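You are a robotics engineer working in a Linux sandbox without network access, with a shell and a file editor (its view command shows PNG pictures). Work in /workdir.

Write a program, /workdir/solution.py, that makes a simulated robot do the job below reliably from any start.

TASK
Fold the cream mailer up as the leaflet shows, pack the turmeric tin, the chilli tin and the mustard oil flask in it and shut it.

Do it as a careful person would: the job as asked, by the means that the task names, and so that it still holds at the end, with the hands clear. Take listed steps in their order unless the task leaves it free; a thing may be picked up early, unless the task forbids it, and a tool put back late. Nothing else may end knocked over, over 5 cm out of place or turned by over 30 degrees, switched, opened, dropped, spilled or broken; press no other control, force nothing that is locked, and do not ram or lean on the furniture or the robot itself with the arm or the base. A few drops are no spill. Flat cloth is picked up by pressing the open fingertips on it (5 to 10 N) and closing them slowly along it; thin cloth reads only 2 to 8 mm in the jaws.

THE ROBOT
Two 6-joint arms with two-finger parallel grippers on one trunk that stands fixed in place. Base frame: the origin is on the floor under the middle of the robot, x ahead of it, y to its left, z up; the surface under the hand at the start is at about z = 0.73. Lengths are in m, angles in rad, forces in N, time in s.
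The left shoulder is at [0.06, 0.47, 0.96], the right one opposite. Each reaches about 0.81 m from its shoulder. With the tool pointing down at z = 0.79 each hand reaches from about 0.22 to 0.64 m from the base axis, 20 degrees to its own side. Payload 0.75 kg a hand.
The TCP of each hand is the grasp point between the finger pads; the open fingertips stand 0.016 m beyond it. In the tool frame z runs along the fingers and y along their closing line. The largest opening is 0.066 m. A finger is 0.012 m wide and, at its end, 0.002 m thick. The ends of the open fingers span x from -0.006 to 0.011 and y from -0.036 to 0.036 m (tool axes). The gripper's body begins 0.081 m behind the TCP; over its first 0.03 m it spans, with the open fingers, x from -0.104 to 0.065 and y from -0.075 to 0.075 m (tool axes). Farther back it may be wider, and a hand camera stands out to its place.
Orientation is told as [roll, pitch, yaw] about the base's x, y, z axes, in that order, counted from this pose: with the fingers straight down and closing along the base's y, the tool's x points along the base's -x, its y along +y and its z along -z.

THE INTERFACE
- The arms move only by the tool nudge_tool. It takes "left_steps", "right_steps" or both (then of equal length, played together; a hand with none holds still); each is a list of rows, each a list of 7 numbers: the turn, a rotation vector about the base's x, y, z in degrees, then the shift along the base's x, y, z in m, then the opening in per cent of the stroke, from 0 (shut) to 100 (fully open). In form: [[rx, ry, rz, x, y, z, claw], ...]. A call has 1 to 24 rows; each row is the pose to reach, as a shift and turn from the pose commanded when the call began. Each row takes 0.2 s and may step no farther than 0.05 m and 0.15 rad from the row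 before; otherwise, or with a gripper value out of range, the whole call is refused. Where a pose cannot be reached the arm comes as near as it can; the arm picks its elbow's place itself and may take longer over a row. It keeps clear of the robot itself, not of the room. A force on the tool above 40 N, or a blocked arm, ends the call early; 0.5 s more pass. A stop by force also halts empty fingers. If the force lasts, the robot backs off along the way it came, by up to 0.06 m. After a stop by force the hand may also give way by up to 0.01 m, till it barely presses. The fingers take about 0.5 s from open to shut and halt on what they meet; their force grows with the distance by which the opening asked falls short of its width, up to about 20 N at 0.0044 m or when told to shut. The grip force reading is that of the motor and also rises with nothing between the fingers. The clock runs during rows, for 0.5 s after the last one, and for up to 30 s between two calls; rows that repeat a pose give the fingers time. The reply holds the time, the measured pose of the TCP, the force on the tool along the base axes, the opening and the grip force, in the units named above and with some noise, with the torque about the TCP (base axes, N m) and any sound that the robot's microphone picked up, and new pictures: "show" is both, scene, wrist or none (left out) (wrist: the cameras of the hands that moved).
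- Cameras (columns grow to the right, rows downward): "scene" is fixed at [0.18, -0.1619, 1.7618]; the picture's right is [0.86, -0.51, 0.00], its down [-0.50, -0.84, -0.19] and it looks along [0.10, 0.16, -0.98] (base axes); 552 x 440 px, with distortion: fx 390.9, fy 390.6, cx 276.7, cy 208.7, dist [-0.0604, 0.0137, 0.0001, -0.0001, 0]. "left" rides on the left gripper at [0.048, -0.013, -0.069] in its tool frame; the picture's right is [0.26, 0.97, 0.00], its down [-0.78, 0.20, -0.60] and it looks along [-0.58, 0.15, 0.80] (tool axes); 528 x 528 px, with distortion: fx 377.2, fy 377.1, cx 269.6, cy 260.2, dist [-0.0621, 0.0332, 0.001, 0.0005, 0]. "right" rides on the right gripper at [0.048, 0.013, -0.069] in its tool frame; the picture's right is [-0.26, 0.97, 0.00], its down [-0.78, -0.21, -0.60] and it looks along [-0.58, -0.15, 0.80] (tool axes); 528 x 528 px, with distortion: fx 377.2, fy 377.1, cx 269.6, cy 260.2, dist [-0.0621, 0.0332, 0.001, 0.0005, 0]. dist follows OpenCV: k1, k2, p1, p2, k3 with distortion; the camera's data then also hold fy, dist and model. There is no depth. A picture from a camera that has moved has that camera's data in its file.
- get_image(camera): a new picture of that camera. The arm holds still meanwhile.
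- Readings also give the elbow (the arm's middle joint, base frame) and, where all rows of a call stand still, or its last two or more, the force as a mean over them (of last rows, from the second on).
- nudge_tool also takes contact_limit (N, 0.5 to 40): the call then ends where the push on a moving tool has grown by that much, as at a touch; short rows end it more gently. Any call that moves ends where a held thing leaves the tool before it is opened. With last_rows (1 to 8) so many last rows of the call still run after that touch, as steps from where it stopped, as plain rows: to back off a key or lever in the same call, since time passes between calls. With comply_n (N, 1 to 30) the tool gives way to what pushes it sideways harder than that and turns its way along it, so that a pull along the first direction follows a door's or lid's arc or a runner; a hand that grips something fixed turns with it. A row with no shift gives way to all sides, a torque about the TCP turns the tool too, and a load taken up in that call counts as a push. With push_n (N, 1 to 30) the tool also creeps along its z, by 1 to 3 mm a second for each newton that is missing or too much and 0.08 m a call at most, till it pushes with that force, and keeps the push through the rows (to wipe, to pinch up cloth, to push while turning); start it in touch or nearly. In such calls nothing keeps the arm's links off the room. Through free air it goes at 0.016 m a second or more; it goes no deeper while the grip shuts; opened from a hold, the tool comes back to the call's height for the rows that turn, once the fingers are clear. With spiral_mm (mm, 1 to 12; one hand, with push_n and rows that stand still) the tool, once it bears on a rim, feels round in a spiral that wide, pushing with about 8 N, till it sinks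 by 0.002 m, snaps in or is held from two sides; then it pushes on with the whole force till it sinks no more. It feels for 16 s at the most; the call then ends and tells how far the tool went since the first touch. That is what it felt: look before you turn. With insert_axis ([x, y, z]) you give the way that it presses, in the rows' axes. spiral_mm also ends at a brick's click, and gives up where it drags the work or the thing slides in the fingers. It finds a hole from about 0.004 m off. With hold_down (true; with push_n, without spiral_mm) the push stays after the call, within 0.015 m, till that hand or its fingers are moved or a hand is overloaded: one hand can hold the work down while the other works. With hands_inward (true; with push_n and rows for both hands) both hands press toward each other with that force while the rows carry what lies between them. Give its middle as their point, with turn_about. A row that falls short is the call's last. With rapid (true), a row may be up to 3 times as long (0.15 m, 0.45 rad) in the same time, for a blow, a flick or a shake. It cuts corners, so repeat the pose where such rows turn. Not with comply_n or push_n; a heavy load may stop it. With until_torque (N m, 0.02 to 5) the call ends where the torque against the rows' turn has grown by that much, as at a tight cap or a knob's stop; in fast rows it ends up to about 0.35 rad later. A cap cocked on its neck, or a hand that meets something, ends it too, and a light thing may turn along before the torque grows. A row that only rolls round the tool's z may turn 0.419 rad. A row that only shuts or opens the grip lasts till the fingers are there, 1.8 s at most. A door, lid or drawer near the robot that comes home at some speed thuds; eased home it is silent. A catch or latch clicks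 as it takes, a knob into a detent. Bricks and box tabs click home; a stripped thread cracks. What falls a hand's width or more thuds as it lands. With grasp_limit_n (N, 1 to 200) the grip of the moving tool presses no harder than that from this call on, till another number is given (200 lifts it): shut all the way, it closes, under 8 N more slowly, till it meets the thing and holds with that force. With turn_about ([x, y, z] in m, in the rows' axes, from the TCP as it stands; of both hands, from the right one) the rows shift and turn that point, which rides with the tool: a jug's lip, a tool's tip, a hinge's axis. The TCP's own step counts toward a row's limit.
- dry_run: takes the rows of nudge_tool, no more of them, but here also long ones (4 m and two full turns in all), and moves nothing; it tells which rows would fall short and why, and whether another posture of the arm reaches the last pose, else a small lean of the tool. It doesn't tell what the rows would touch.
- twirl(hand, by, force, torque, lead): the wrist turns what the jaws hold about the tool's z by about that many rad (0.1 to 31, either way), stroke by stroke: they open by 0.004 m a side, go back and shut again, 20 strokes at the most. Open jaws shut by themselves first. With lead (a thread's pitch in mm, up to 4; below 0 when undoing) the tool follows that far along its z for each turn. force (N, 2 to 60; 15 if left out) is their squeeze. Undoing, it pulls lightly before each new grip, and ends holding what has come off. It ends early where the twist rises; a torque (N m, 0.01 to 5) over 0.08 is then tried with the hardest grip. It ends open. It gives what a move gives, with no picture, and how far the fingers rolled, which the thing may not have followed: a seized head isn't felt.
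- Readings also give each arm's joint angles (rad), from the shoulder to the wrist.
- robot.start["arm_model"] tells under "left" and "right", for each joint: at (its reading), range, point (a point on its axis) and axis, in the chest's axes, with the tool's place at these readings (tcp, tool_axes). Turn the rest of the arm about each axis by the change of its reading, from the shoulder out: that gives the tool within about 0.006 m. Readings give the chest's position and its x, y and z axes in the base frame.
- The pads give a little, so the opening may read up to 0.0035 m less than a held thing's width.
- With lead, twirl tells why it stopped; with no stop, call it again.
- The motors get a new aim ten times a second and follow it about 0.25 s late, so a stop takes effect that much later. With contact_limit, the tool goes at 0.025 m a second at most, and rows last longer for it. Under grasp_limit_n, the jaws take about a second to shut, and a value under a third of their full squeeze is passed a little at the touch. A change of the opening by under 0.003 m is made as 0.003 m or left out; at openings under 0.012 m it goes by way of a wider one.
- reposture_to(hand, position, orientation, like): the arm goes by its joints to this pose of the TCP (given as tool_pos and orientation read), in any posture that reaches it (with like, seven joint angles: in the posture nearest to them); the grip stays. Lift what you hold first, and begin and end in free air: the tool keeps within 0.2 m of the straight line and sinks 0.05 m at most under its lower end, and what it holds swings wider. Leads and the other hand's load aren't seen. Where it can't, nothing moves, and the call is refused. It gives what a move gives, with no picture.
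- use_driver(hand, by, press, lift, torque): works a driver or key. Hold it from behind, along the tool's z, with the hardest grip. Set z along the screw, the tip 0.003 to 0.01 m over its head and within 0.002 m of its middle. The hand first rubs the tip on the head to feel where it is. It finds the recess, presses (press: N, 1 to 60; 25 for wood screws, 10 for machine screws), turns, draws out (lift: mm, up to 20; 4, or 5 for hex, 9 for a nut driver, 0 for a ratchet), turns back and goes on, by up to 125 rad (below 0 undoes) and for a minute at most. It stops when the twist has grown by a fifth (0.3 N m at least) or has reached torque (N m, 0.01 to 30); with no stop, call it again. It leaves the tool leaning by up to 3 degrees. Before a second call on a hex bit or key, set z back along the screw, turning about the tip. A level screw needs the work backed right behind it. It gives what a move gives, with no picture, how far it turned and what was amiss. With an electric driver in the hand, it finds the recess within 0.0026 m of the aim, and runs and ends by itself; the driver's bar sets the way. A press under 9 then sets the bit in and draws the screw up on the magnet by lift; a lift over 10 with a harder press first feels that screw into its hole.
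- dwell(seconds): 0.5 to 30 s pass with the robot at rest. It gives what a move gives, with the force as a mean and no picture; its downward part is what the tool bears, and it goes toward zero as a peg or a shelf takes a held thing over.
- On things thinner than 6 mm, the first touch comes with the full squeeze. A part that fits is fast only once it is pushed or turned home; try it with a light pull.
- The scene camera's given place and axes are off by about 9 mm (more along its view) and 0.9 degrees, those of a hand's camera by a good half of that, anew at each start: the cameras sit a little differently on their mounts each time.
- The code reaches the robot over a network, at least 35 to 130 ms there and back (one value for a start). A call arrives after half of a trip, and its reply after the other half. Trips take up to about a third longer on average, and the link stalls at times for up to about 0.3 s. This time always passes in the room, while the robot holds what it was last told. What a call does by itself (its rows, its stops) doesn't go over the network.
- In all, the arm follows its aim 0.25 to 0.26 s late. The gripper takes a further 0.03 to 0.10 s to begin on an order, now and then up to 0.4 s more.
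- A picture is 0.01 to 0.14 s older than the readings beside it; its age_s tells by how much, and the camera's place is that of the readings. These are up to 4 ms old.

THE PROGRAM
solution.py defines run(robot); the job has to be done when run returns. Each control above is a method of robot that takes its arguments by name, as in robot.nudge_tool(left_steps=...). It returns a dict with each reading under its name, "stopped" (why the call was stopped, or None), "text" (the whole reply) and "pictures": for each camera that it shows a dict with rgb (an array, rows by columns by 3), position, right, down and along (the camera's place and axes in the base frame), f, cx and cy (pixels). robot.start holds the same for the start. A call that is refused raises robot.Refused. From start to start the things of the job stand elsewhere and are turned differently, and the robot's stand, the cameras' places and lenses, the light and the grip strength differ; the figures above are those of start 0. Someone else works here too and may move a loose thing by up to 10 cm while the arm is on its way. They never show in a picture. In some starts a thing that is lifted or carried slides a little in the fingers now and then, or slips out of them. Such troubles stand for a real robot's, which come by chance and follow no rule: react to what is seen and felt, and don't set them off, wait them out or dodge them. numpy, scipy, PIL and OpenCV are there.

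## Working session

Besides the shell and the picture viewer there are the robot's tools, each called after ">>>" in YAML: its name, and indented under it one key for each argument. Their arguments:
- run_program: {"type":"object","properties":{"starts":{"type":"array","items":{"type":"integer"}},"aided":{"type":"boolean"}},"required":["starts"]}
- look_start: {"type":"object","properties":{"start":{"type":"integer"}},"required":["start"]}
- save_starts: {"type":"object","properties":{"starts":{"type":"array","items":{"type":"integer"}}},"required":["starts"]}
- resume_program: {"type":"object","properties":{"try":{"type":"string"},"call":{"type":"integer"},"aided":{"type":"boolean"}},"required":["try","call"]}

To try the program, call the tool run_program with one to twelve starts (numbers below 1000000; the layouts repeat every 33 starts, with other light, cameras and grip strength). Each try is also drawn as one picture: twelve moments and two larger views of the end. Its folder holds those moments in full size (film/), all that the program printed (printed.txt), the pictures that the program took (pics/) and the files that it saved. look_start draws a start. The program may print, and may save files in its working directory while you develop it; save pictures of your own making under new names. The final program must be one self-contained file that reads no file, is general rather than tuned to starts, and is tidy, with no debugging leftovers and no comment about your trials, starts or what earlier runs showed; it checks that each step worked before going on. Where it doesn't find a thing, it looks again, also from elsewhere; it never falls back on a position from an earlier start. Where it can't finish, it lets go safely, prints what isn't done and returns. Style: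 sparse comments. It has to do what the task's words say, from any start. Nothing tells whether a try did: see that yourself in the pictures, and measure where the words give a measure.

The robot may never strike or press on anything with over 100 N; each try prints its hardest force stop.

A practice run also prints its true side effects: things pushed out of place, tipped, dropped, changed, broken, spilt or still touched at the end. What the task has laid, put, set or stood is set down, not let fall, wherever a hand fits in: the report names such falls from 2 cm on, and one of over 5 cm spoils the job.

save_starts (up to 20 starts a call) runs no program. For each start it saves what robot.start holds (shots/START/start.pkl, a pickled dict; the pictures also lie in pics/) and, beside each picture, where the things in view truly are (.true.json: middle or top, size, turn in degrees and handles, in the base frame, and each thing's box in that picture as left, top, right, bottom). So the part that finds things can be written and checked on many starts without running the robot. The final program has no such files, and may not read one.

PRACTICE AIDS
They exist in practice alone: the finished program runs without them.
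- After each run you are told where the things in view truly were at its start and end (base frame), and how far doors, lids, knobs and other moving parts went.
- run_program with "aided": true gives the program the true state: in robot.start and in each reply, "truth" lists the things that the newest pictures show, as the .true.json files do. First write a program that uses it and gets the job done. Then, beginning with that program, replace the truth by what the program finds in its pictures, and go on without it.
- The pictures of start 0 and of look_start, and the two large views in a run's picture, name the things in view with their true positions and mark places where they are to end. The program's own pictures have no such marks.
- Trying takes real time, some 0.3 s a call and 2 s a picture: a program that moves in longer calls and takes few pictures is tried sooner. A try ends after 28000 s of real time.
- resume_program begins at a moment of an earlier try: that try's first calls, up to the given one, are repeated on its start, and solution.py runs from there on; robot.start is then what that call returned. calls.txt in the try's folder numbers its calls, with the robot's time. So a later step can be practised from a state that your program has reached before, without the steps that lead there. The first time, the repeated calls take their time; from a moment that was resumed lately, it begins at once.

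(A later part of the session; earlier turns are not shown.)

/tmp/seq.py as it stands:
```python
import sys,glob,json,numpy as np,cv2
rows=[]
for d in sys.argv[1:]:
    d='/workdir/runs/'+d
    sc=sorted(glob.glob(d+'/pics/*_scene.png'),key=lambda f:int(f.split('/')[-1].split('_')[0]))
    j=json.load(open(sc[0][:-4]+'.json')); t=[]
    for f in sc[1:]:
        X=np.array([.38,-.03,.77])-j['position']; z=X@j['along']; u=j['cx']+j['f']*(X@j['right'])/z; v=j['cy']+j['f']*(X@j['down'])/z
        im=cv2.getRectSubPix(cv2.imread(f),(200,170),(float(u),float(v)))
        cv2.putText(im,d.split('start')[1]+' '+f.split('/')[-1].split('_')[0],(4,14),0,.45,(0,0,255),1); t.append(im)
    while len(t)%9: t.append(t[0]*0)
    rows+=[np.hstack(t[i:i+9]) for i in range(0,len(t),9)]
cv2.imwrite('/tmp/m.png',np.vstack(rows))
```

```bash
cd /workdir && python3 /tmp/seq.py 095_start61222; cat dev/a_core.py; cat dev/h_main.py
```

```text
"""Fold a roll-end mailer, pack two tins and a flask in it and shut it.

Lengths are in mm and angles in degrees, except for joint angles and at the robot's interface.
"""
import contextlib
import itertools
import re
from collections import Counter, namedtuple

import cv2
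import numpy as np
from scipy.optimize import least_squares
from scipy.spatial.transform import Rotation

D = np.pi / 180
HANDS = ('left', 'right')
SIDE = {'left': 1, 'right': -1}
OTHER = {'left': 'right', 'right': 'left'}
DOWN = np.diag([-1., 1., -1.])
STROKE = 66.
FINGER = np.array([(-1.5, 0, 15.5), (8.5, 0, 15.5), (-1.5, 1.8, 15.5), (8.5, 1.8, 15.5),
                   (-24, 2, -42), (30, 2, -42), (-24, 23, -42), (30, 23, -42)])
BOARD_Z = 742.
CARD = 1.5


class Trouble(Exception):
    pass


# ---------------------------------------------------------------- geometry

def vec(*v):
    return np.array(v, float)


def unit(v):
    return v / (np.linalg.norm(v, axis=-1, keepdims=True) + 1e-12)


def sin(a):
    return np.sin(a * D)


def cos(a):
    return np.cos(a * D)


def rx(a):
    c, s = cos(a), sin(a)
    return np.array([[1, 0, 0], [0, c, -s], [0, s, c]])


def ry(a):
    c, s = cos(a), sin(a)
    return np.array([[c, 0, s], [0, 1, 0], [-s, 0, c]])


def rz(a):
    c, s = cos(a), sin(a)
    return np.array([[c, -s, 0], [s, c, 0], [0, 0, 1]])


def turn(v):
    return cv2.Rodrigues(np.asarray(v, float) * D)[0]


def turn_of(R):
    return Rotation.from_matrix(R).as_rotvec() / D


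def shifted(pose, x):
    return pose[0] + x[:3], turn(x[3:6]) @ pose[1]


def lean(azimuth, tilt, spin=0):
    """Fingers down, spun about the vertical, then leaning so that they point toward the azimuth."""
    return rz(azimuth) @ ry(-tilt) @ rz(spin - azimuth) @ DOWN


# ---------------------------------------------------------------- arms

UPPER, FORE, WRIST = vec(59.5, 0, 300), 300., 199.8
Q_LOW = vec(-3.05, -1.81, 0.04, -3.05, -1.83, -3.05)
Q_HIGH = vec(3.05, 1.22, 3.10, 3.05, 2.19, 3.05)
STIFFNESS = vec(150, 250, 230, 40, 130, 10)
ARM_SPREAD = np.r_[[1.5] * 6, [6.] * 3, [.5] * 3, 4, 4, 1.5, .4, .4]


def shoulder(hand):
    return vec(60, 470 * SIDE[hand], 960)


def forward(hand, q):
    s, a = -SIDE[hand], q / D
    A = rz(s * a[0]) @ ry(a[1])
    B = A @ ry(a[2])
    R = B @ rz(s * a[3]) @ ry(a[4]) @ rz(s * a[5])
    return shoulder(hand) + A @ UPPER + B[:, 2] * FORE + R[:, 2] * WRIST, R


def inverse(hand, p, R):
    s = -SIDE[hand]
    w = p - R[:, 2] * WRIST - shoulder(hand)
    upper, crank = np.linalg.norm(UPPER), np.arctan2(UPPER[0], UPPER[2])
    c = (w @ w - upper ** 2 - FORE ** 2) / (2 * upper * FORE)
    if abs(c) > 1:
        return None
    bend, waist = np.arccos(c), np.arctan2(w[1], w[0])
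    lift = np.arctan2(np.hypot(w[0], w[1]), w[2]) - np.arctan2(FORE * np.sin(bend), upper + FORE * c) - crank
    M = (rz(waist / D) @ ry((lift + bend + crank) / D)).T @ R
    return vec(s * waist, lift, bend + crank, s * np.arctan2(M[1, 2], M[0, 2]),
               np.arccos(np.clip(M[2, 2], -1, 1)), s * np.arctan2(M[2, 1], -M[2, 0]))


def sag_and_play(q):
    """How far each joint rests off its command under gravity, and the half width of its friction band."""
    lift, fore = q[1], q[1] + q[2]
    hand = np.sin(fore) * np.cos(q[4]) + np.cos(fore) * np.sin(q[4]) * np.cos(q[3])
    elbow = 3.43 * np.sin(fore) + .79 * hand
    torque = elbow + 5.97 * np.sin(lift) + .99 * np.cos(lift)
    sag = vec(0, .21 * torque - .05, .25 + .025 * elbow, 0, .12 * hand, 0)
    return sag * D, vec(.17, .41 + .1 * torque, .4, .18, .27, .19) * D


class Arm:
    """One arm with its calibration: joint offsets, camera mount and foot."""

    def __init__(self, hand, start):
        self.hand = hand
        p, R = self.read_pose(start)
        c, Rc = given_pose(start['pictures'][hand])
        self.mount = R.T @ (c - p), R.T @ Rc
        self.cal = np.zeros(17)
        self.command, self.anchored = None, False
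        self.heading = np.zeros(6)
        self.update(start)
        self.goal, self.load = self.q, np.zeros(6)
        self.claw, self.push, self.finger = self.gap, np.zeros(3), 0

    def read_pose(self, reply):
        R = Rotation.from_euler('xyz', reply[self.hand + '_orientation']).as_matrix() @ DOWN
        return 1000 * vec(*reply[self.hand + '_tool_pos']), R

    def update(self, reply):
        q = vec(*reply[self.hand + '_joint angles'])[[0, 1, 3, 4, 5, 6]]
        fine = inverse(self.hand, *self.read_pose(reply))
        self.q = (q + fine) / 2 if fine is not None and np.abs(fine - q).max() < .006 else q
        self.gap = 1000 * reply[self.hand + '_finger_gap']
        self.force = vec(*reply[self.hand + '_force'])

    def halt(self):
        """After a stop the robot commands the pose that keeps the arm where it is; that is known only roughly."""
        self.command = Pose(*forward(self.hand, self.q - .85 * sag_and_play(self.q)[0]), self.gap)
        self.anchored = False

    def stand(self):
        self.halt()
        self.goal, self.push, self.heading, self.load = self.q, np.zeros(3), np.zeros(6), np.zeros(6)

    def pose(self, q=None, cal=None):
        cal = self.cal if cal is None else cal
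        p, R = forward(self.hand, (self.q if q is None else q) + cal[:6] * D)
        foot, o = turn([cal[15], cal[16], 0]), shoulder(self.hand)
        return o + foot @ (p - o) + cal[12:15], foot @ R

    def camera(self, q=None, cal=None):
        p, R = self.pose(q, cal)
        c, Rc = shifted(self.mount, (self.cal if cal is None else cal)[6:12])
        return p + R @ c, R @ Rc

    def solve(self, p, R):
        foot, o = turn([self.cal[15], self.cal[16], 0]), shoulder(self.hand)
        q = inverse(self.hand, o + foot.T @ (p - self.cal[12:15] - o), foot.T @ R)
        if q is None:
            return None
        q = q - self.cal[:6] * D
        return q if (q > Q_LOW + .03).all() and (q < Q_HIGH - .03).all() and q[2] > .36 else None

    def reach(self, pose):
        """The joints for a pose; at the limit of its reach the hand leans a little about the fingertip."""
        tip = tip_point(pose.gap, pose.finger)
        axis = unit(np.cross(pose.R[:, 2], pose.p - shoulder(self.hand)))
        for angle in np.arange(0, 10.1, .5):
            R = turn(axis * angle) @ pose.R
            q = self.solve(pose.p + (pose.R - R) @ tip, R)
            if q is not None:
                return q
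        raise Trouble(f'the {self.hand} hand cannot reach its place')

    def give(self, q, point, force):
        """The joints' deflection under a force that the hand exerts at a point."""
        p, R = self.pose(q)
        local = R.T @ (point - p)
        moved = [self.pose(q + dq) for dq in np.eye(6) * 1e-4]
        return np.array([(m[0] + m[1] @ local - point) @ force for m in moved]) * 10 / STIFFNESS

    def drive(self, q, load=np.zeros(6)):
        """The joint command that brings the soft joints to q: their friction opposes motion and a growing load."""
        sag, play = sag_and_play(q)
        sign = np.sign(load)
        growth = np.maximum(np.abs(load) - np.maximum(sign * self.load, 0), 0)
        self.heading = np.clip(self.heading + (q - self.goal + sign * growth) / (.12 * D), -1, 1)
        self.goal, self.load = q, load
        return q + load - sag + .9 * play * self.heading

    def order(self, q, pose):
        """The pose to command so that the hand comes to the given one, with the push that it asks for."""
        load = self.give(q, pose.p + pose.R @ tip_point(pose.gap, pose.finger), pose.push) if pose.push.any() else np.zeros(6)
        self.claw, self.push, self.finger = pose.gap, pose.push, pose.finger
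        return Pose(*forward(self.hand, self.drive(q, load)), pose.gap)


# ---------------------------------------------------------------- cameras

def given_pose(pic):
    u, _, vt = np.linalg.svd(np.array([pic['right'], pic['down'], pic['along']], float).T)
    return 1000 * vec(*pic['position']), u @ vt


def balanced(rgb):
    """Undo exposure and colour cast by the board, which is the bluest large thing in view."""
    soft = cv2.GaussianBlur(rgb, (0, 0), .7)
    lit = soft[soft[..., 2] > 45]
    if len(lit) < 5000:
        return soft
    blueness = lit[:, 2] / (lit[:, 0] + 1)
    board = lit[blueness > .87 * np.sort(blueness)[-4000]]
    image = rgb * (vec(85, 102, 121) / np.percentile(board, 65, axis=0)).astype(np.float32)
    return cv2.GaussianBlur(np.where(rgb > 252, image.max(-1, keepdims=True), image), (0, 0), .7)


class View:
    """A picture, its colours balanced on the blue board, with the camera's pose and the hand's that carries it."""

    def __init__(self, pic, pose, q=None, hand=None):
        self.rgb = np.ascontiguousarray(pic['rgb'])
        self.soft = balanced(self.rgb.astype(np.float32))
        self.K = np.array([[pic['f'], 0, pic['cx']], [0, pic.get('fy', pic['f']), pic['cy']], [0, 0, 1.]])
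        self.dist = vec(*pic.get('dist', [0] * 5))
        self.size = vec(*self.rgb.shape[1::-1])
        self.pose, self.q, self.hand = pose, q, hand

    def project(self, P, pose=None):
        c, R = self.pose if pose is None else pose
        X = (P - c) @ R
        z = np.maximum(X[..., 2], .1)
        x, y = X[..., 0] / z, X[..., 1] / z
        k1, k2, p1, p2, k3 = self.dist
        r2 = np.minimum(x * x + y * y, 2.)
        g = 1 + r2 * (k1 + r2 * (k2 + r2 * k3))
        u = x * g + 2 * p1 * np.clip(x * y, -2, 2) + p2 * (r2 + 2 * np.minimum(x * x, 2))
        v = y * g + 2 * p2 * np.clip(x * y, -2, 2) + p1 * (r2 + 2 * np.minimum(y * y, 2))
        return np.stack([u, v], -1) * self.K[[0, 1], [0, 1]] + self.K[:2, 2]

    def on_plane(self, uv, z):
        n = cv2.undistortPoints(np.array(uv, float).reshape(-1, 1, 2), self.K, self.dist).reshape(-1, 2)
        rays = np.c_[n, np.ones(len(n))] @ self.pose[1].T
        return self.pose[0] + rays * ((z - self.pose[0][2]) / rays[:, 2])[:, None]

    def sample(self, uv, image=None):
        uv = np.clip(uv, -1e4, 1e4).astype(np.float32)
        return cv2.remap(self.soft if image is None else image, uv[..., 0], uv[..., 1], cv2.INTER_LINEAR)

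    def inside(self, uv, margin=6):
        return ((uv > margin) & (uv < self.size - 1 - margin)).all(-1)

    def covered(self):
        """Where the robot hides the view: the fingers of the camera's own hand, or else whatever is dark."""
        if self.hand is None:
            dark = ((self.soft.max(-1) < 75) & ~is_blue(self.soft)).astype(np.uint8)
            return cv2.dilate(cv2.morphologyEx(dark, cv2.MORPH_OPEN, np.ones((4, 4))), np.ones((7, 7))) > 0
        mask = np.zeros(self.soft.shape[:2], np.uint8)
        for finger in (1, -1):
            outline = np.linspace(FINGER[:4], FINGER[4:], 12).reshape(-1, 3) + [0, self.hand.gap / 2, 0]
            uv = self.project(self.hand.p + outline * [1, finger, 1] @ self.hand.R.T)
            cv2.fillConvexPoly(mask, cv2.convexHull(np.clip(uv, -2e3, 2e3).astype(np.int32)), 1)
        return cv2.dilate(mask, np.ones((17, 17))) > 0

    def mask(self, corners):
        """The part of the picture that shows a patch of the board's plane."""
        grid = np.mgrid[1.5:self.size[1]:4, 1.5:self.size[0]:4]
        points = self.on_plane(grid[::-1].reshape(2, -1).T, BOARD_Z)[:, None, :2] - corners
        edges = np.roll(corners, -1, 0) - corners
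        sides = points[..., 0] * edges[:, 1] - points[..., 1] * edges[:, 0]
        within = ((sides > 0).all(1) | (sides < 0).all(1)).reshape(grid.shape[1:])
        return cv2.resize(within.astype(np.float32), self.rgb.shape[1::-1])

    def from_above(self, xs, ys, z, image=None):
        X, Y = np.meshgrid(xs, ys, indexing='ij')
        return self.sample(self.project(np.stack([X, Y, np.full(X.shape, z)], -1)), image)


def is_blue(c):
    return (c[..., 2] > 1.15 * c[..., 0]) & (c[..., 2] > 32)


def is_cream(c):
    return (c[..., 0] > .97 * c[..., 2]) & (c[..., 0] > 90) & (c[..., 2] > .6 * c[..., 0])


# ---------------------------------------------------------------- the flat blank

HALF_BLANK = np.array([
    (-103.1, 10.5), (-103.1, 89), (-101.6, 89.2), (-100.2, 110.4), (-85.7, 135.5), (-57.1, 135.5), (-53.6, 132),
    (-53.1, 91), (-52, 91), (-52, 145), (-49, 145.2), (-46, 198.4), (46, 198.4), (49, 145.2), (52, 145), (52, 91),
    (53.1, 91), (53.6, 132), (57.1, 135.5), (85.7, 135.5), (100.2, 110.4), (101.6, 89.2), (103, 89), (105.2, 82.1),
    (107.6, 93.9), (116.3, 105.2), (129, 115.9), (147.4, 126.8), (183.3, 126.8), (198.5, 83.8), (202.9, 84),
    (202.9, 78.7), (231.9, 78.8), (239.5, 75.6), (246.5, 69.8), (249.4, 60.3), (249.4, 0)])
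BLANK = np.r_[HALF_BLANK, HALF_BLANK[::-1] * [1, -1]]
OUTER_EDGES = 0, 2, 3, 4, 10, 11, 12, 18, 19, 20, 24, 25, 26, 27, 28, 31, 32, 33, 34, 35


def blank_edges():
    points, normals = [], []
    for i in OUTER_EDGES:
        a, b = HALF_BLANK[i], HALF_BLANK[i + 1]
        length, t = np.linalg.norm(b - a), unit(b - a)
        for d in np.arange(3, length - 2, 4.):
            for s in (1, -1):
                points.append([*((a + t * d) * [1, s]), 0])
                normals.append([-t[1], t[0] * s, 0])
    return np.array(points), np.array(normals)


def match_blank(view, centre, reach, yaws):
    """Coarse place (x, y, yaw) of the flat blank in the view, with the share of it that was seen."""
    step = 3.
    xs = centre[0] + np.arange(-140 - reach, 290 + reach, step)
    ys = centre[1] + np.arange(-240 - reach, 240 + reach, step)
    top = view.from_above(xs, ys, BOARD_Z + CARD)
    seen = is_cream(top).astype(np.float32) - is_blue(top)
    best = (-1, None)
    for yaw in yaws:
        shape = np.zeros((int(430 / step), int(480 / step)), np.uint8)
        corners = (BLANK @ rz(yaw)[:2, :2].T + [140, 240]) / step
        cv2.fillPoly(shape, [np.round(corners[:, ::-1] * 16).astype(np.int32)], 1, shift=4)
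        ring = cv2.dilate(shape, np.ones((9, 9), np.uint8)) - shape
        rim = shape - cv2.erode(shape, np.ones((9, 9), np.uint8))
        pattern = rim.astype(np.float32) - ring
        _, score, _, (j, i) = cv2.minMaxLoc(cv2.matchTemplate(seen, pattern, cv2.TM_CCORR) / np.abs(pattern).sum())
        if score > best[0]:
            best = score, vec(xs[i] + 140, ys[j] + 240, yaw)
    return best


def find_board(view, place):
    """The corners of the blue board on which the blank lies."""
    xs, ys = place[0] + np.arange(-250, 450, 2.), place[1] + np.arange(-550, 550, 2.)
    top = view.from_above(xs, ys, BOARD_Z)
    blue = cv2.morphologyEx((is_blue(top) & (top[..., 2] > 70)).astype(np.uint8), cv2.MORPH_OPEN, np.ones((7, 7)))
    _, parts, stats, _ = cv2.connectedComponentsWithStats(blue)
    large = np.isin(parts, 1 + np.flatnonzero(stats[1:, 4] > 600)).astype(np.uint8)
    return cv2.boxPoints(cv2.minAreaRect(cv2.findNonZero(large)))[:, ::-1] * 2 + [xs[0], ys[0]]


def find_leaflet(view, place):
    """The x at which the leaflet, which stands behind the board, is in the flat blank's way."""
    xs, ys = place[0] + np.arange(264, 420, 2.), place[1] + np.arange(-90, 91, 4.)
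    top = view.from_above(xs, ys, BOARD_Z)
< truncated lines 361-457 >
...)

    def anchor(self, hand, pose):
        """Move by the joints to an absolute pose, which makes the commanded pose known."""
        arm = self.arms[hand]
        q = arm.reach(pose)
        arm.goal, arm.push = arm.q, np.zeros(3)
        drive = arm.drive(q)
        p, R = forward(hand, drive)
        self.call('reposture_to', hand=hand, position=(p / 1000).tolist(), like=np.insert(drive, 2, 0).tolist(),
                  orientation=Rotation.from_matrix(R @ DOWN).as_euler('xyz').tolist())
        arm.command, arm.anchored = Pose(p, R, arm.claw), True

    def swing(self, hand, pose):
        """The way to a pose by the joints, which takes the wrist round on the side that is free."""
        arm = self.arms[hand]
        q = arm.reach(pose)
        n = int(np.ceil(np.abs(q - arm.goal).max() / .5 + .01))
        start = self.aimed(hand)
        return [between(start, pose, u)._replace(R=arm.pose(arm.goal + (q - arm.goal) * u)[1])
                for u in np.arange(1, n + 1) / n]

    def move(self, speed=100., settle=0, holding=False, **paths):
        """Take the hands through their lists of (position, axes, gap), which are played together."""
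        paths = {h: [self.aimed(h)] + (p if isinstance(p, list) else [p]) for h, p in paths.items()}
        count = max(len(p) for p in paths.values())
        rows = {h: [] for h in paths}
        for i in range(1, count):
            legs = {h: (p[min(i - 1, len(p) - 1)], p[min(i, len(p) - 1)]) for h, p in paths.items()}
            size = max(max(np.linalg.norm(b[0] - a[0]), 4 * np.linalg.norm(turn_of(b[1] @ a[1].T)), abs(b[2] - a[2]) / 2)
                       for a, b in legs.values())
            load = max(np.linalg.norm(b.push) - np.linalg.norm(a.push) for a, b in legs.values())
            n = max(1, int(np.ceil(max(size / (.2 * speed), load / 5) - .05)))
            for h, (a, b) in legs.items():
                rows[h] += [between(a, b, (k + 1) / n) for k in range(n)]
        joints = {h: [self.arms[h].reach(r) for r in rows[h]] for h in rows}
        orders = [{h: self.arms[h].order(joints[h][i], rows[h][i]) for h in rows} for i in range(len(next(iter(rows.values()))))]
        self.play(orders + orders[-1:] * settle, holding)

    def short_steps(self, orders):
        steps = [{h: self.arms[h].command for h in orders[0]}]
        for now in orders:
            last = steps[-1]
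            n = 1 + int(max(max(np.linalg.norm(now[h].p - last[h].p) / 49, np.linalg.norm(turn_of(now[h].R @ last[h].R.T)) / 8.5)
                            for h in now))
            steps += [{h: between(last[h], now[h], (k + 1) / n) for h in now} for k in range(n)]
        return steps[1:]

    def shortfall(self, hands):
        """What the robot says of rows that it could not reach. A near miss is let pass."""
        text = self.reply['text']
        misses = np.array(re.findall(r'short by ([\d.]+) m and ([\d.]+) rad', text), float)
        if misses.size and (misses < [.007, .04]).all():
            for h in hands:
                self.arms[h].anchored = False
            return ''
        return next((line for line in text.split('\n') if re.search(r'\brow \d', line)), '')

    def play(self, orders, holding):
        """Run the orders. Card that folds away between the jaws counts as a slip, which matters only while holding."""
        slips = 0
        while orders:
            orders = self.short_steps(orders)
            batch, steps = orders[:24], {}
            for h in batch[0]:
                first, self.arms[h].command = self.arms[h].command, batch[-1][h]
                steps[h + '_steps'] = [[*turn_of(o[h].R @ first.R.T).tolist(), *((o[h].p - first.p) / 1000).tolist(),
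                                        float(np.clip(100 * o[h].gap / STROKE, 0, 100))] for o in batch]
            self.call('nudge_tool', **steps)
            why = self.reply['stopped'] or self.shortfall(batch[0])
            if not why:
                orders = orders[24:]
            elif 'left the tool' in why and not holding and slips < 6:
                slips += 1
                row = re.search(r'row (\d+)', why)
                still = {h: arm.command for h, arm in self.arms.items()}
                orders = [{**still, **o} for o in orders[min(int(row[1]), len(batch)) - 1 if row else 0:]]
                for arm in self.arms.values():
                    arm.halt()
            else:
                for arm in self.arms.values():
                    arm.stand()
                raise Trouble(f'a move ended early: {why}')

    def withdraw(self):
        """Open the hands a little where they are, and raise them."""
        poses = {h: self.aimed(h) for h in HANDS}
        for rise in (0, 110):
            try:
                self.move(60, 2, **{h: Pose(p.p + [0, 0, np.clip(BOARD_Z + 230 - p.p[2], 0, rise)], p.R,
                                            min(STROKE, self.arms[h].gap + 12)) for h, p in poses.items()})
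            except Trouble as trouble:
                print(trouble)

    def wait(self, seconds):
        self.call('dwell', seconds=seconds)

    def look(self, camera):
        pic = self.robot.get_image(camera=camera)['pictures'][camera]
        if camera == 'scene':
            return View(pic, self.scene_pose)
        arm = self.arms[camera]
        c, Rc = given_pose(pic)
        R = Rc @ arm.mount[1].T
        q = inverse(camera, c - R @ arm.mount[0], R)
        q = q if q is not None and np.abs(q - arm.q).max() < .03 else arm.q
        return View(pic, arm.camera(q), q, Pose(*arm.pose(q), arm.gap))


# ---------------------------------------------------------------- the job

Step = namedtuple('Step', 'name action hoped')
TRIES = 7


class Job(Packer):
    """Looks at the mailer, does the first step that is still open, and looks again."""

    def __init__(self, bot, box, board, leaflet):
        super().__init__(bot, box)
        self.board, self.leaflet, self.home = board, leaflet, vec(WORK[0], box.place[1], 0)
        self.bounds = (180, box.place[0] + 290), (box.place[1] - 520, box.place[1] + 520)
        self.spots, self.packed, self.clicked, self.tries = {}, {}, set(), Counter()

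    def note_items(self, views):
        for view in views:
            for item, spot in find_items(view, self.bounds).items():
                self.spots[item] = spot
                self.packed[item] = (np.abs(self.box.local('left', vec(*spot.centre, 0))[:2]) < [34, 72]).all()

    def survey(self, hoped):
        if self.box.folds['tuck'] > 20:
            hoped = {'tuck': self.box.folds['tuck'], **hoped}
        for _ in range(3):
            self.rest()
            views, before = [self.bot.look(camera) for camera in (*HANDS, 'scene')], self.box.place
            share = fit_box(views, self.board, self.box, hoped)
            if share > .8 and np.linalg.norm((self.box.place - before) * [1, 1, 3]) < 25:
                break
        else:
            raise Trouble('the mailer is not seen clearly')
        for hand in HANDS:
            wall = dict.fromkeys((f'{hand} {part}' for part in ('outer', 'top', 'inner', 'front ear', 'back ear')), 89.7)
            wall.update(front=88.5, back=89)
            if self.box.side_stands(hand) and self.tries[f'seat the {hand} side'] >= (1 if hand in self.clicked else 3):
                self.box.folds.update(wall)
                self.box.locked.update(wall)
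        self.note_items(views[::-1])

    def search(self, item):
        """Look for the item from one place after another."""
        bot = self.bot
        for hand in (item.hand, OTHER[item.hand]):
            for x, y, tilt in ((110, 280, 25), (0, 340, 15), (200, 180, 40), (60, 420, 25), (-30, 180, 10)):
                if item in self.spots:
                    return
                side = SIDE[hand]
                pose = looking_at(bot.arms[hand], self.box.point(x, y * side, 0), lean(0, tilt, 180), 320)
                if bot.arms[hand].solve(pose.p, pose.R) is not None:
                    self.go(settle=1, **{hand: pose})
                    self.note_items([bot.look('scene'), bot.look(hand)])
            self.rest()
        if item not in self.spots:
            raise Trouble(f'the {item.name} was not found')

    def room(self):
        return Room(self.box, self.spots, min(self.leaflet, self.bounds[0][1]))

    def fetch(self, item):
        self.search(item)
        if self.packed[item]:
            return
        spot = self.spots.pop(item)
        if self.plan(item, spot, self.room())[0] > 0:
            self.pack(item, spot, self.room())
        else:
            # Behind the tray, the lid is in the hand's way.
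            self.move_tray(WORK - [0, 105 * SIDE[item.hand], 0])
            self.survey({})
            self.search(item)
            self.set_aside(item)

    def margin(self, item, spot):
        """How far the item lies from where the mailer will be folded and packed."""
        y = self.home[1]
        low, high = vec(WORK[0] - 55, min(y - 213, WORK[1] - 160)), vec(WORK[0] + 95, max(y + 213, WORK[1] + 160))
        balls = item_balls(item, spot)
        return (np.linalg.norm(balls[:, :2] - np.clip(balls[:, :2], low, high), axis=1) - balls[:, 3]).min()

    def set_aside(self, item):
        spot, side = self.spots.pop(item), SIDE[item.hand]
        room = self.room()

        def merit(target):
            apart = room.clearance(item_balls(item, target))
            return min(self.margin(item, target), 35) + min(apart, 60) - np.linalg.norm(target.centre - spot.centre) / 20

        targets = [Spot(vec(x, self.home[1] + y * side), 20 * side) for x in range(360, 461, 25) for y in range(260, 341, 20)]
        target, (_, grasp) = max(targets, key=merit), self.take(item, spot, room)
        self.set_down(item, target.centre, target.yaw, grasp.tilt, 45)

    def latch(self, hand, action):
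        """Work on a side wall, and listen for its tab to click into the base."""
        self.bot.heard = ''
        action(hand)
        if 'click' in self.bot.heard:
            self.clicked.add(hand)

    def astray(self, target, slack):
        off = self.box.place - target
        return np.linalg.norm(off * [1, 1, 4]) > slack or off[0] < -11

    def forming_step(self):
        box, folds = self.box, self.box.folds
        loose = [hand for hand in ('right', 'left') if f'{hand} outer' not in box.locked]
        eared = max(folds[f'{hand} {wall} ear'] for hand in HANDS for wall in ('front', 'back')) > 45
        if not loose:
            return None
        # Where the leaflet leaves the flat blank too little room, it is turned so that a hand gets at its front edge.
        depth = self.leaflet - BLANK[:, 0].max() - 3
        cramped = depth < WORK[0] - 7
        flat = vec(min(WORK[0], depth - 6 * cramped), self.home[1], 0)
        if folds['front'] < 8:
            for item in ITEMS:
                if item not in self.spots:
                    return Step(f'find the {item.name}', lambda: self.search(item), {})
                if self.margin(item, self.spots[item]) < 0:
                    return Step(f'set the {item.name} aside', lambda: self.set_aside(item), {})
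            target = flat + [0, 0, -25 * cramped]
            if box.place[0] < target[0] - 7 or self.astray(target, 40 if cramped else 80):
                return Step('shift the blank', lambda: self.shift_blank(target), {})
        if folds['front'] < 78 and folds['back'] < 15:
            return Step('fold the front wall', self.fold_front, {'front': 87})
        target, slack = (self.home, 30) if folds['back'] > 15 else (flat, 30 if cramped else 80)
        if self.astray(target, slack):
            return Step('move the mailer back', lambda: self.move_tray(target), {})
        if folds['back'] < 74 and not eared:
            return Step('fold the back wall', lambda: self.fold_back('right'), {'back': 85})
        for hand in loose:
            walls = [wall for wall in ('front', 'back') if folds[f'{hand} {wall} ear'] < 68]
            if walls and folds[f'{hand} outer'] < 15:
                return Step(f'fold the {hand} ears', lambda: self.fold_ears(hand, walls), {f'{hand} {wall} ear': 90 for wall in walls})
        for hand in loose[::-1]:
            out, up = box.side_edge(hand)
            if out > 60 and up < 60:
                return Step(f'raise the {hand} side', lambda: self.raise_side(hand), {f'{hand} outer': 27, f'{hand} top': 38})
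        hand = loose[0]
        rolled = {f'{hand} {part}': 90 for part in ('outer', 'top', 'inner')}
        if box.side_stands(hand) and self.tries[f'seat the {hand} side'] < self.tries[f'roll the {hand} side']:
            return Step(f'seat the {hand} side', lambda: self.latch(hand, self.seat_side), rolled)
        return Step(f'roll the {hand} side', lambda: self.latch(hand, self.roll_side), rolled)

    def closing_step(self):
        folds = self.box.folds
        if folds['lid'] < 14 or not self.tries['shut the lid']:
            if self.astray(WORK, 24):
                return Step('move the tray', lambda: self.move_tray(WORK), {})
            for item in ITEMS:
                if not self.packed.get(item):
                    return Step(f'pack the {item.name}', lambda: self.fetch(item), {})
            if folds['tuck'] < 68 and folds['right wing'] < 45:
                return Step('fold the tuck flap', lambda: self.fold_tuck('right'), {'tuck': 80})
            for hand in ('right', 'left'):
                if folds[f'{hand} wing'] < 83:
                    return Step(f'fold the {hand} wing', lambda: self.fold_wing(hand), {f'{hand} wing': 93})
        elif folds['lid'] > 85:
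            return None
        return Step('shut the lid', lambda: self.shut('left'), {'lid': 90, 'tuck': 89})

    def attempt(self, step):
        self.tries[step.name] += 1
        if self.tries[step.name] > TRIES:
            raise Trouble(f'could not {step.name}')
        self.effort = min(.85 + .15 * self.tries[step.name], 1.6)
        try:
            step.action()
        except Trouble as trouble:
            print(f'{step.name}: {trouble}')
            self.bot.withdraw()
        self.survey(step.hoped)

    def work(self):
        while step := self.forming_step() or self.closing_step():
            self.attempt(step)


def undone(job):
    formed = job and all(f'{hand} outer' in job.box.locked for hand in HANDS)
    packing = [f'pack the {item.name}' for item in ITEMS if not (job and job.packed.get(item))]
    return ['fold the mailer up'] * (not formed) + packing + ['shut the mailer']


def run(robot):
    bot, job = Robot(robot), None
    try:
        place, views = calibrate(bot)
        job = Job(bot, Box(place), find_board(views[-1], place), find_leaflet(views[-1], place))
        job.note_items(views)
        job.survey({})
        job.work()
        print('The mailer is folded, packed and shut.')
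    except (Trouble, ValueError, cv2.error) as trouble:
        bot.withdraw()
        print(f'Not done: {", ".join(undone(job))} ({trouble}).')
```

View /tmp/m.png

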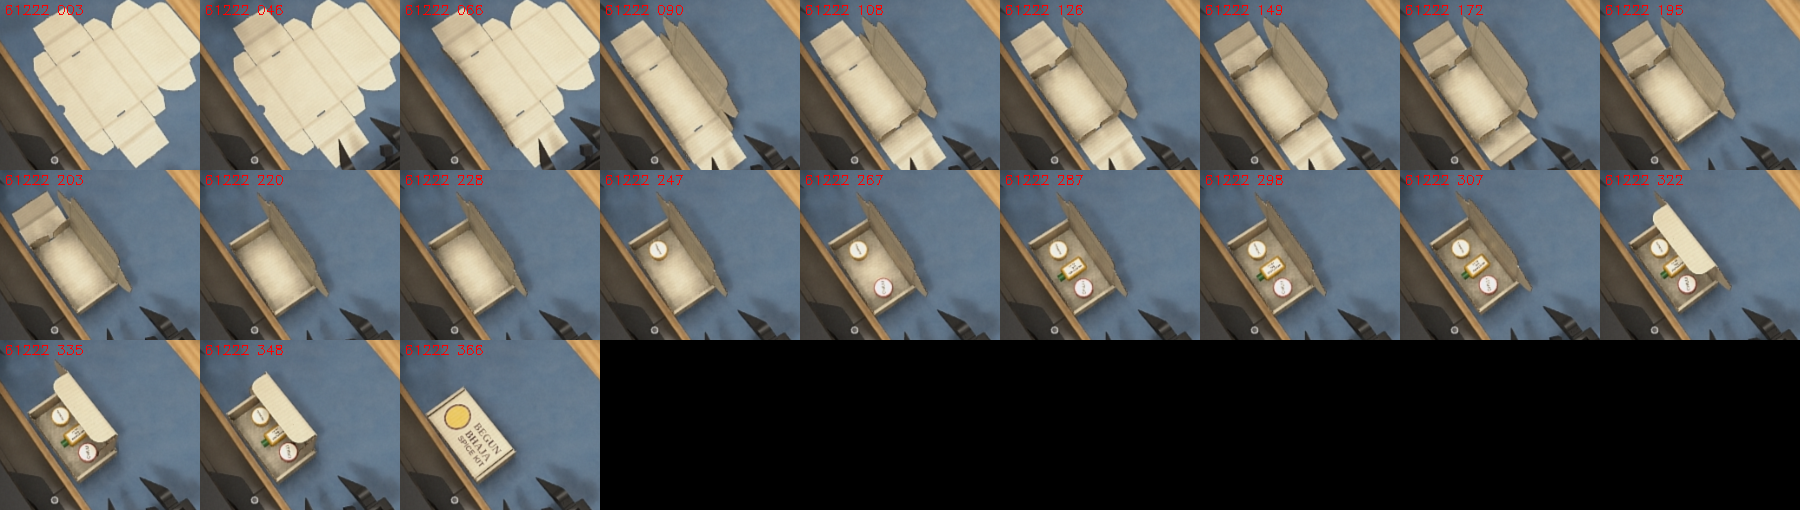

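```bash
cd /workdir && ls runs/095_start61222; awk -F'[ :]' '{print}' runs/095_start61222/calls.txt | sed -n '283,325p' | cut -c1-260; sed -n 1,200p dev/f_steps.py
```

```text
calls.txt
film
film.png
pics
printed.txt
solution.py
283 717.5 s get_image
284 717.7 s get_image
285 725.4 s nudge_tool
286 728.2 s nudge_tool
287 733.6 s nudge_tool
288 737.0 s nudge_tool
289 739.6 s dwell
290 741.6 s nudge_tool
291 743.4 s nudge_tool
292 744.8 s nudge_tool
293 750.8 s nudge_tool
294 752.4 s nudge_tool
295 752.5 s get_image
296 752.6 s get_image
297 752.8 s get_image
298 761.5 s nudge_tool
299 764.5 s nudge_tool
300 769.7 s nudge_tool
301 773.1 s nudge_tool
302 775.7 s dwell
303 777.8 s nudge_tool
304 779.6 s nudge_tool
305 781.0 s nudge_tool
306 786.4 s nudge_tool
307 788.0 s nudge_tool
308 788.1 s get_image
309 788.3 s get_image
310 788.4 s get_image
311 800.0 s nudge_tool
312 801.9 s nudge_tool
313 803.5 s nudge_tool
314 805.1 s nudge_tool
315 808.5 s nudge_tool
316 810.8 s nudge_tool
317 812.6 s nudge_tool
318 815.5 s nudge_tool
319 819.2 s nudge_tool
320 821.8 s nudge_tool
321 823.8 s nudge_tool
322 825.8 s nudge_tool
323 831.3 s nudge_tool
324 832.3 s nudge_tool
325 832.4 s get_image


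# ---------------------------------------------------------------- folding

UP = vec(0, 0, 1)
WORK = vec(340, -20, 0)
REST = (0, 170, 198), (7, -60, 90)
Rim = namedtuple('Rim', 'hinge way radius slant finger lift')


class Folder:
    def __init__(self, bot, box):
        self.bot, self.box, self.pose = bot, box, box.pose
        self.effort = 1

    def go(self, speed=150, settle=0, **paths):
        """Swing each hand to the first pose of its path, and go on straight through the others."""
        paths = {h: p if isinstance(p, list) else [p] for h, p in paths.items()}
        self.bot.move(speed, settle, **{h: self.bot.swing(h, p[0]) + p[1:] for h, p in paths.items()})

    def tip(self, hand):
        """Where the fingertips have got to, in the mailer's frame."""
        arm = self.bot.arms[hand]
        p, R = arm.pose()
        return self.box.local(hand, p + R @ tip_point(arm.gap, arm.finger))

    def rest(self):
        square = Box((np.clip(self.box.place[0], 300, 410), np.clip(self.box.place[1], -140, 100), 0))
        poses = {h: square.pose(h, *REST, STROKE) for h in HANDS}
        self.go(settle=1, **poses)
        for h in HANDS:
            if not self.bot.arms[h].anchored:
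                self.bot.anchor(h, poses[h])

    def holder(self, hand, x, y, slant, press):
        """Poses of the shut fingertips over, and on, the place where they hold the blank down."""
        def held(above=0, brace=(0, 0, 0)):
            pose = self.pose(hand, (x, y, 2 + above), slant, push=(0, 0, 0) if above else vec(*brace) - press * UP)
            return self.about(pose, (x, y * SIDE[hand], 0), UP, np.clip(self.box.place[2], -5, 5) - self.box.place[2])
        return held

    def on_rim(self, hand, rim, fold, lip=0, out=0, push=0, down=0, lift=0):
        """An open finger's inner face against a flap's free edge, its tip lip below that edge."""
        along, across = rim.way * cos(fold) + UP * sin(fold), UP * cos(fold) - rim.way * sin(fold)
        return self.pose(hand, rim.hinge + along * rim.radius + rim.way * out - UP * lip, rim.slant, STROKE, rim.finger,
                         lift * across - push * along - down * UP)

    def bite(self, hand, rim, held, push, lip, top, rest=0):
        """Raise a flap from the angle at which it rests, by friction on its edge."""
        bot, other, push = self.bot, OTHER[hand], push * self.effort
        least = 60 * lip / rim.radius
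        start, down = ((rest, lip), 0) if rest > least + 2 else ((0, 0), 3)

        def edge(*args, **more):
            return self.on_rim(hand, rim, *args, **more)

        def braced(force):
            return held(0, .7 * force * rim.way * [1, -1, 1])

        bot.move(80, **{hand: [edge(start[0], -6, 7), edge(*start, 6, down=down)], other: held()})
        ramp = np.linspace(0, push, 2 + int(push / 3))
        bot.move(30, 1, **{hand: [edge(*start, push=f, down=down) for f in ramp], other: [braced(f) for f in ramp]})
        folds = np.linspace(max(least, start[0]), top, 2 + int(top / 14))
        easing = push * np.clip((62 - folds) / 25, 0, 1)
        bot.move(60 + rim.radius / 2, **{hand: [edge(a, lip - 1, push=f, lift=rim.lift) for a, f in zip(folds, easing)],
                                         other: [braced(f) for f in easing]})

    def let_go(self, hand, rim, held, fold):
        """Draw the finger off the raised edge, and round it down to the board."""
        path = [self.on_rim(hand, rim, a, 0, 13, lift=rim.lift) for a in np.linspace(fold - 3, 8, 3)]
        self.bot.move(130, **{hand: path, OTHER[hand]: held()})

    def shift_blank(self, target):
        """Slide the flat blank under two fingertips."""
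        held = {h: self.holder(h, 15, 112, (0, -30, 90), 8) for h in HANDS}
        self.go(**{h: [held[h](60), held[h](12)] for h in HANDS})
        self.bot.move(60, 1, **{h: held[h]() for h in HANDS})
        x, y = 7 * unit((target - self.box.place)[:2])
        self.box.place = target.copy()
        self.bot.move(30, 2, **{h: held[h](0, (x, y * SIDE[h], 0)) for h in HANDS})
        self.bot.move(100, **{h: [held[h](10), held[h](80)] for h in HANDS})

    def front_hand(self):
        """A turned mailer is taken on the side that is farther from the robot."""
        return 'left' if self.box.place[2] < -12 else 'right'

    def fold_front(self):
        """Raise the front wall by its edge and fold it well over."""
        hand = self.front_hand()
        bot, other, aside = self.bot, OTHER[hand], 35 if self.box.place[2] < -12 else 0
        rim = Rim(vec(-51, 20 + aside, 0), vec(-1, 0, 0), 52.1, (2, 0, 90), 1, 3)
        held = self.holder(other, 25, 30 - aside, (0, -36, 90), 20)

        def face(fold, gap, push=0):
            across = vec(sin(fold), 0, cos(fold))
            return self.pose(hand, vec(-51 - 42 * cos(fold), 42 + aside, 1 + 42 * sin(fold)) - across, rim.slant, gap, 1, push * across)

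        rest = min(self.box.folds['front'], 75)
        self.go(**{hand: self.on_rim(hand, rim, rest, -45, 7), other: [held(60), held(12)]})
        if rest < 8:
            self.bite(hand, rim, held, 9, 0, 33)
            self.let_go(hand, rim, held, 33)
        self.bite(hand, rim, held, 6.5 if rest < 30 else 2, 8, 75, rest)
        arc = (92, 50), (110, 40), (125, 30), (138, 30), (148, 30)
        bot.move(70, **{hand: [face(a, gap, 4) for a, gap in arc], other: [held(0, (-3.5 * sin(a), 0, -3)) for a, _ in arc]})
        bot.wait(10)
        bot.move(100, **{hand: [face(a, 30) for a in (125, 100, 75)] + [self.pose(hand, (-66, 42 + aside, 85), rim.slant, 30, 1)],
                         other: [held()] * 3 + [held(40)]})

    def about(self, pose, hinge, axis, angle):
        o, R = self.box.point(*hinge), turn(rz(self.box.place[2]) @ axis * angle)
        return pose._replace(p=o + R @ (pose.p - o), R=R @ pose.R)

    def on_flap(self, hand):
        return self.holder(hand, -12, 154, (0, -31, 90), 18)

    def crease_back(self, hand):
        """Crease the back wall by tilting the base up by the front wall. Laid flat again, the base keeps the lid raised."""
        bot, other = self.bot, OTHER[hand]
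        off_stand = np.clip(.6 * (WORK[0] - 3 - self.box.place[0]), 0, 18)
        front, wide = self.box.folds['front'] + off_stand, 30 + off_stand
        on_wall, on_flap = self.holder(other, 86, 78, (-11, -30, 55), 12), self.on_flap(other)

        def grip(gap, back=0):
            tip = vec(-51 - 30 * cos(front), 48 + back, 31 + back)
            return self.about(self.pose(hand, tip, (0, -36, 90), gap), (tip[0], 0, 31), vec(0, 1, 0), front - 90)

        def tilted(angle):
            return self.about(grip(0), (51, 0, 1), vec(0, 1, 0), angle)

        self.go(**{hand: [grip(wide, 60), grip(wide, 25), grip(wide)]})
        bot.move(40, 1, **{hand: grip(0)})
        if self.box.place[0] > WORK[0] + 4:
            self.box.place = vec(WORK[0] + 4, self.box.place[1], 0)
            bot.move(60, 1, **{hand: grip(0)})
        self.go(**{other: [on_wall(70), on_wall(10), on_wall()]})
        bot.move(130, **{hand: [tilted(a) for a in np.linspace(0, 60, 5)[1:]]})
        bot.wait(3)
        bot.move(150, **{hand: [tilted(a) for a in (45, 30, 15, 0, 0, 0)],
                         other: [on_wall(), on_wall(20), on_wall(60), on_flap(65), on_flap(8), on_flap()]})
        bot.move(150, **{hand: [grip(wide), grip(wide), grip(wide, 60)]})

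    def fold_back(self, hand):
        """Take the raised lid by its wing, get behind it and fold the back wall well over."""
        bot, other = self.bot, OTHER[hand]
        on_flap = self.on_flap(other)

        def behind(fold, r, y, back, push=0):
            across = vec(-sin(fold), 0, cos(fold))
            return self.pose(hand, vec(51 + r * cos(fold), y, 1 + r * sin(fold)) - 2 * across, (-back, -22, 90), push=push * across)

        if self.box.folds['back'] < 15:
            self.crease_back(hand)
        else:
            self.go(**{other: [on_flap(80), on_flap(30), on_flap()]})
        side = (-19, -34, 105)
        self.go(**{hand: [self.pose(hand, (60, 165, 95), (-10, -30, 100)), self.pose(hand, (186, 150, 70), side),
                          self.pose(hand, (185, 91, 20), side)]})
        bot.move(100, **{hand: [self.pose(hand, tip, (-20, lean, spin)) for *tip, lean, spin in (
            (178, 97, 35, -32, 105), (160, 100, 68, -28, 105), (134, 100, 93, -26, 105), (103, 98, 110, -24, 100),
            (67, 95, 119, -22, 95))]})
        arc = [(94, 128, 90, 20), (101, 128, 50, 20), (108, 122, 0, 18), (118, 100, -35, 18), (128, 62, -45, 18), (136, 45, -45, 14)]
        bot.move(130, **{hand: [behind(*a) for a in arc]})
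        bot.move(50, **{hand: behind(147, 42, -45, 10, 4)})
        bot.wait(10)
        bot.move(150, **{hand: [behind(*a) for a in arc[:2:-1]] + [behind(85, 130, 20, 22), behind(83, 215, 40, 15)]})
        bot.move(150, **{hand: self.pose(hand, (30, 140, 225), (0, -25, 90)), other: on_flap(60)})

    def on_base(self, hand):
        return self.holder(hand, -28, 41, (0, -14, 90), 11)

    def hold_base(self, hand):
        held = self.on_base(hand)
        return [held(110), held(50), held(10), held()]

    def fold_ear(self, hand, wall):
        """Push an ear round its crease and squeeze it against its wall, from where it springs back to square."""
        if wall == 'back':
            way, pitch, spin, z, clear, wall_x = 1, 0, -90, 32, vec(0, 55, 45), 54
            arc = (61, 121, 64, 48), (32, 114, 64, 48), (21, 91, 64, 51), (26, 74, 64, 57), (32, 66, 58, 59), (46, 66, 9, 59)
        else:
            way, pitch, spin, z, clear, wall_x = -1, 3, 90, 27, vec(0, 10, 50), 52.5
            arc = (61, 120, 30, 12), (38, 118, 40, 12), (21, 97, 52, 12), (21, 76, 52, 12), (26, 62, 46, 12), (38.5, 58, 14, 12)

        def behind(x, y, gap, tilt, away=0):
            return self.pose(hand, vec(way * x, y, z) + away * clear, (pitch, -tilt, spin), gap, -1)

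        start, end = (arc[0][0] + 17, *arc[0][1:]), (22, 108, 40, arc[0][3])
        return ([behind(*start, 1), behind(*start)], [behind(*a) for a in arc],
                [behind(x, y, wall_x - x, tilt) for x, y, _, tilt in arc[:1:-1]] + [behind(*end), behind(*end, 1)])

    def fold_ears(self, hand, walls):
        bot, other = self.bot, OTHER[hand]
        holding = {other: self.hold_base(other)}
        for wall in walls:
            to, on, off = self.fold_ear(hand, wall)
            turning = [self.pose(hand, (10, 170, 130), (0, -25, -90), 64)] if wall == 'back' else []
            self.go(170, **{hand: turning + to}, **holding)
            holding = {}
            bot.move(90, **{hand: on})
```

```bash
cd /workdir && sed -n '250,284p' runs/095_start61222/calls.txt | cut -c1-200; ls runs/095_start61222/pics | tail -40; cat /tmp/itemtrack.py | head -40
```

```text
250 647.1 s get_image
251 651.8 s nudge_tool
252 653.4 s nudge_tool
253 655.0 s nudge_tool
254 656.4 s nudge_tool
255 658.4 s nudge_tool
256 659.7 s nudge_tool
257 662.7 s nudge_tool
258 664.5 s nudge_tool
259 664.6 s get_image
260 664.7 s get_image
261 664.9 s get_image
262 672.4 s nudge_tool
263 674.0 s nudge_tool
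264 675.4 s nudge_tool
265 676.8 s nudge_tool
266 678.2 s nudge_tool
267 680.9 s nudge_tool
268 681.0 s get_image
269 681.1 s get_image
270 681.3 s get_image
271 686.0 s nudge_tool
272 687.6 s nudge_tool
273 689.4 s nudge_tool
274 690.8 s nudge_tool
275 692.4 s nudge_tool
276 697.8 s nudge_tool
277 701.0 s nudge_tool
278 707.7 s dwell
279 711.9 s nudge_tool
280 715.7 s nudge_tool
281 717.3 s nudge_tool
282 717.4 s get_image
283 717.5 s get_image
284 717.7 s get_image
286_right.json
286_right.png
287_scene.json
287_scene.png
296_left.json
296_left.png
297_right.json
297_right.png
298_scene.json
298_scene.png
305_left.json
305_left.png
306_right.json
306_right.png
307_scene.json
307_scene.png
320_left.json
320_left.png
321_right.json
321_right.png
322_scene.json
322_scene.png
333_left.json
333_left.png
334_right.json
334_right.png
335_scene.json
335_scene.png
346_left.json
346_left.png
347_right.json
347_right.png
348_scene.json
348_scene.png
364_left.json
364_left.png
365_right.json
365_right.png
366_scene.json
366_scene.png
import os; os.environ['OMP_NUM_THREADS']='1'; os.environ['OPENBLAS_NUM_THREADS']='1'
import sys; sys.path.insert(0,'/tmp')
from r73b import *
from multiprocessing import Pool
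cv2.setNumThreads(1)
def views(d):
    n=int(d.split('start')[-1])
    bot,shots,place,pl,mis=replay(d,n,0,43)
    while mis.max()>=4.5:
        del shots[mis.argmax()]; pl,mis=S.fit_arms(bot,shots,place)
    fk=bot.robot; fs=sorted(glob.glob(d+'/pics/*.png'),key=lambda f:int(f.split('/')[-1].split('_')[0]))
    fk.pic=load([f for f in fs if 'scene' in f][1]); bot.scene_pose=S.given_pose(fk.start['pictures']['scene'])
    bot.scene_pose=S.fit_camera(bot.look('scene'),place)[0]; S.fit_arms(bot,shots,place)
    for f in fs[3:]:
        cam=f.split('_')[-1][:-4]; fk.pic=load(f)
        if cam!='scene':
            arm=bot.arms[cam]; c,Rc=S.given_pose(fk.pic); Rr=Rc@arm.mount[1].T; q=S.inverse(cam,c-Rr@arm.mount[0],Rr)
            if q is None: continue
            arm.q=q
        yield f,bot.look(cam),pl
def one(d):
    out=[d]; last={}
    for f,v,pl in views(d):
        b=(180,pl[0]+290),(pl[1]-520,pl[1]+520)
        for it,sp in S.find_items(v,b).items():
            if it not in last or np.linalg.norm(last[it]-sp.centre)>25:
                out.append(f"{it.name[0]}@{f.split('/')[-1][:-4]}:{sp.centre.round().astype(int).tolist()}".replace(' ',''))
            last[it]=sp.centre
    return ' '.join(out)
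if __name__=='__main__':
    with Pool(2) as p:
        for r in p.imap(one,['/workdir/runs/'+a for a in sys.argv[1:]]): print(r,flush=True)
```

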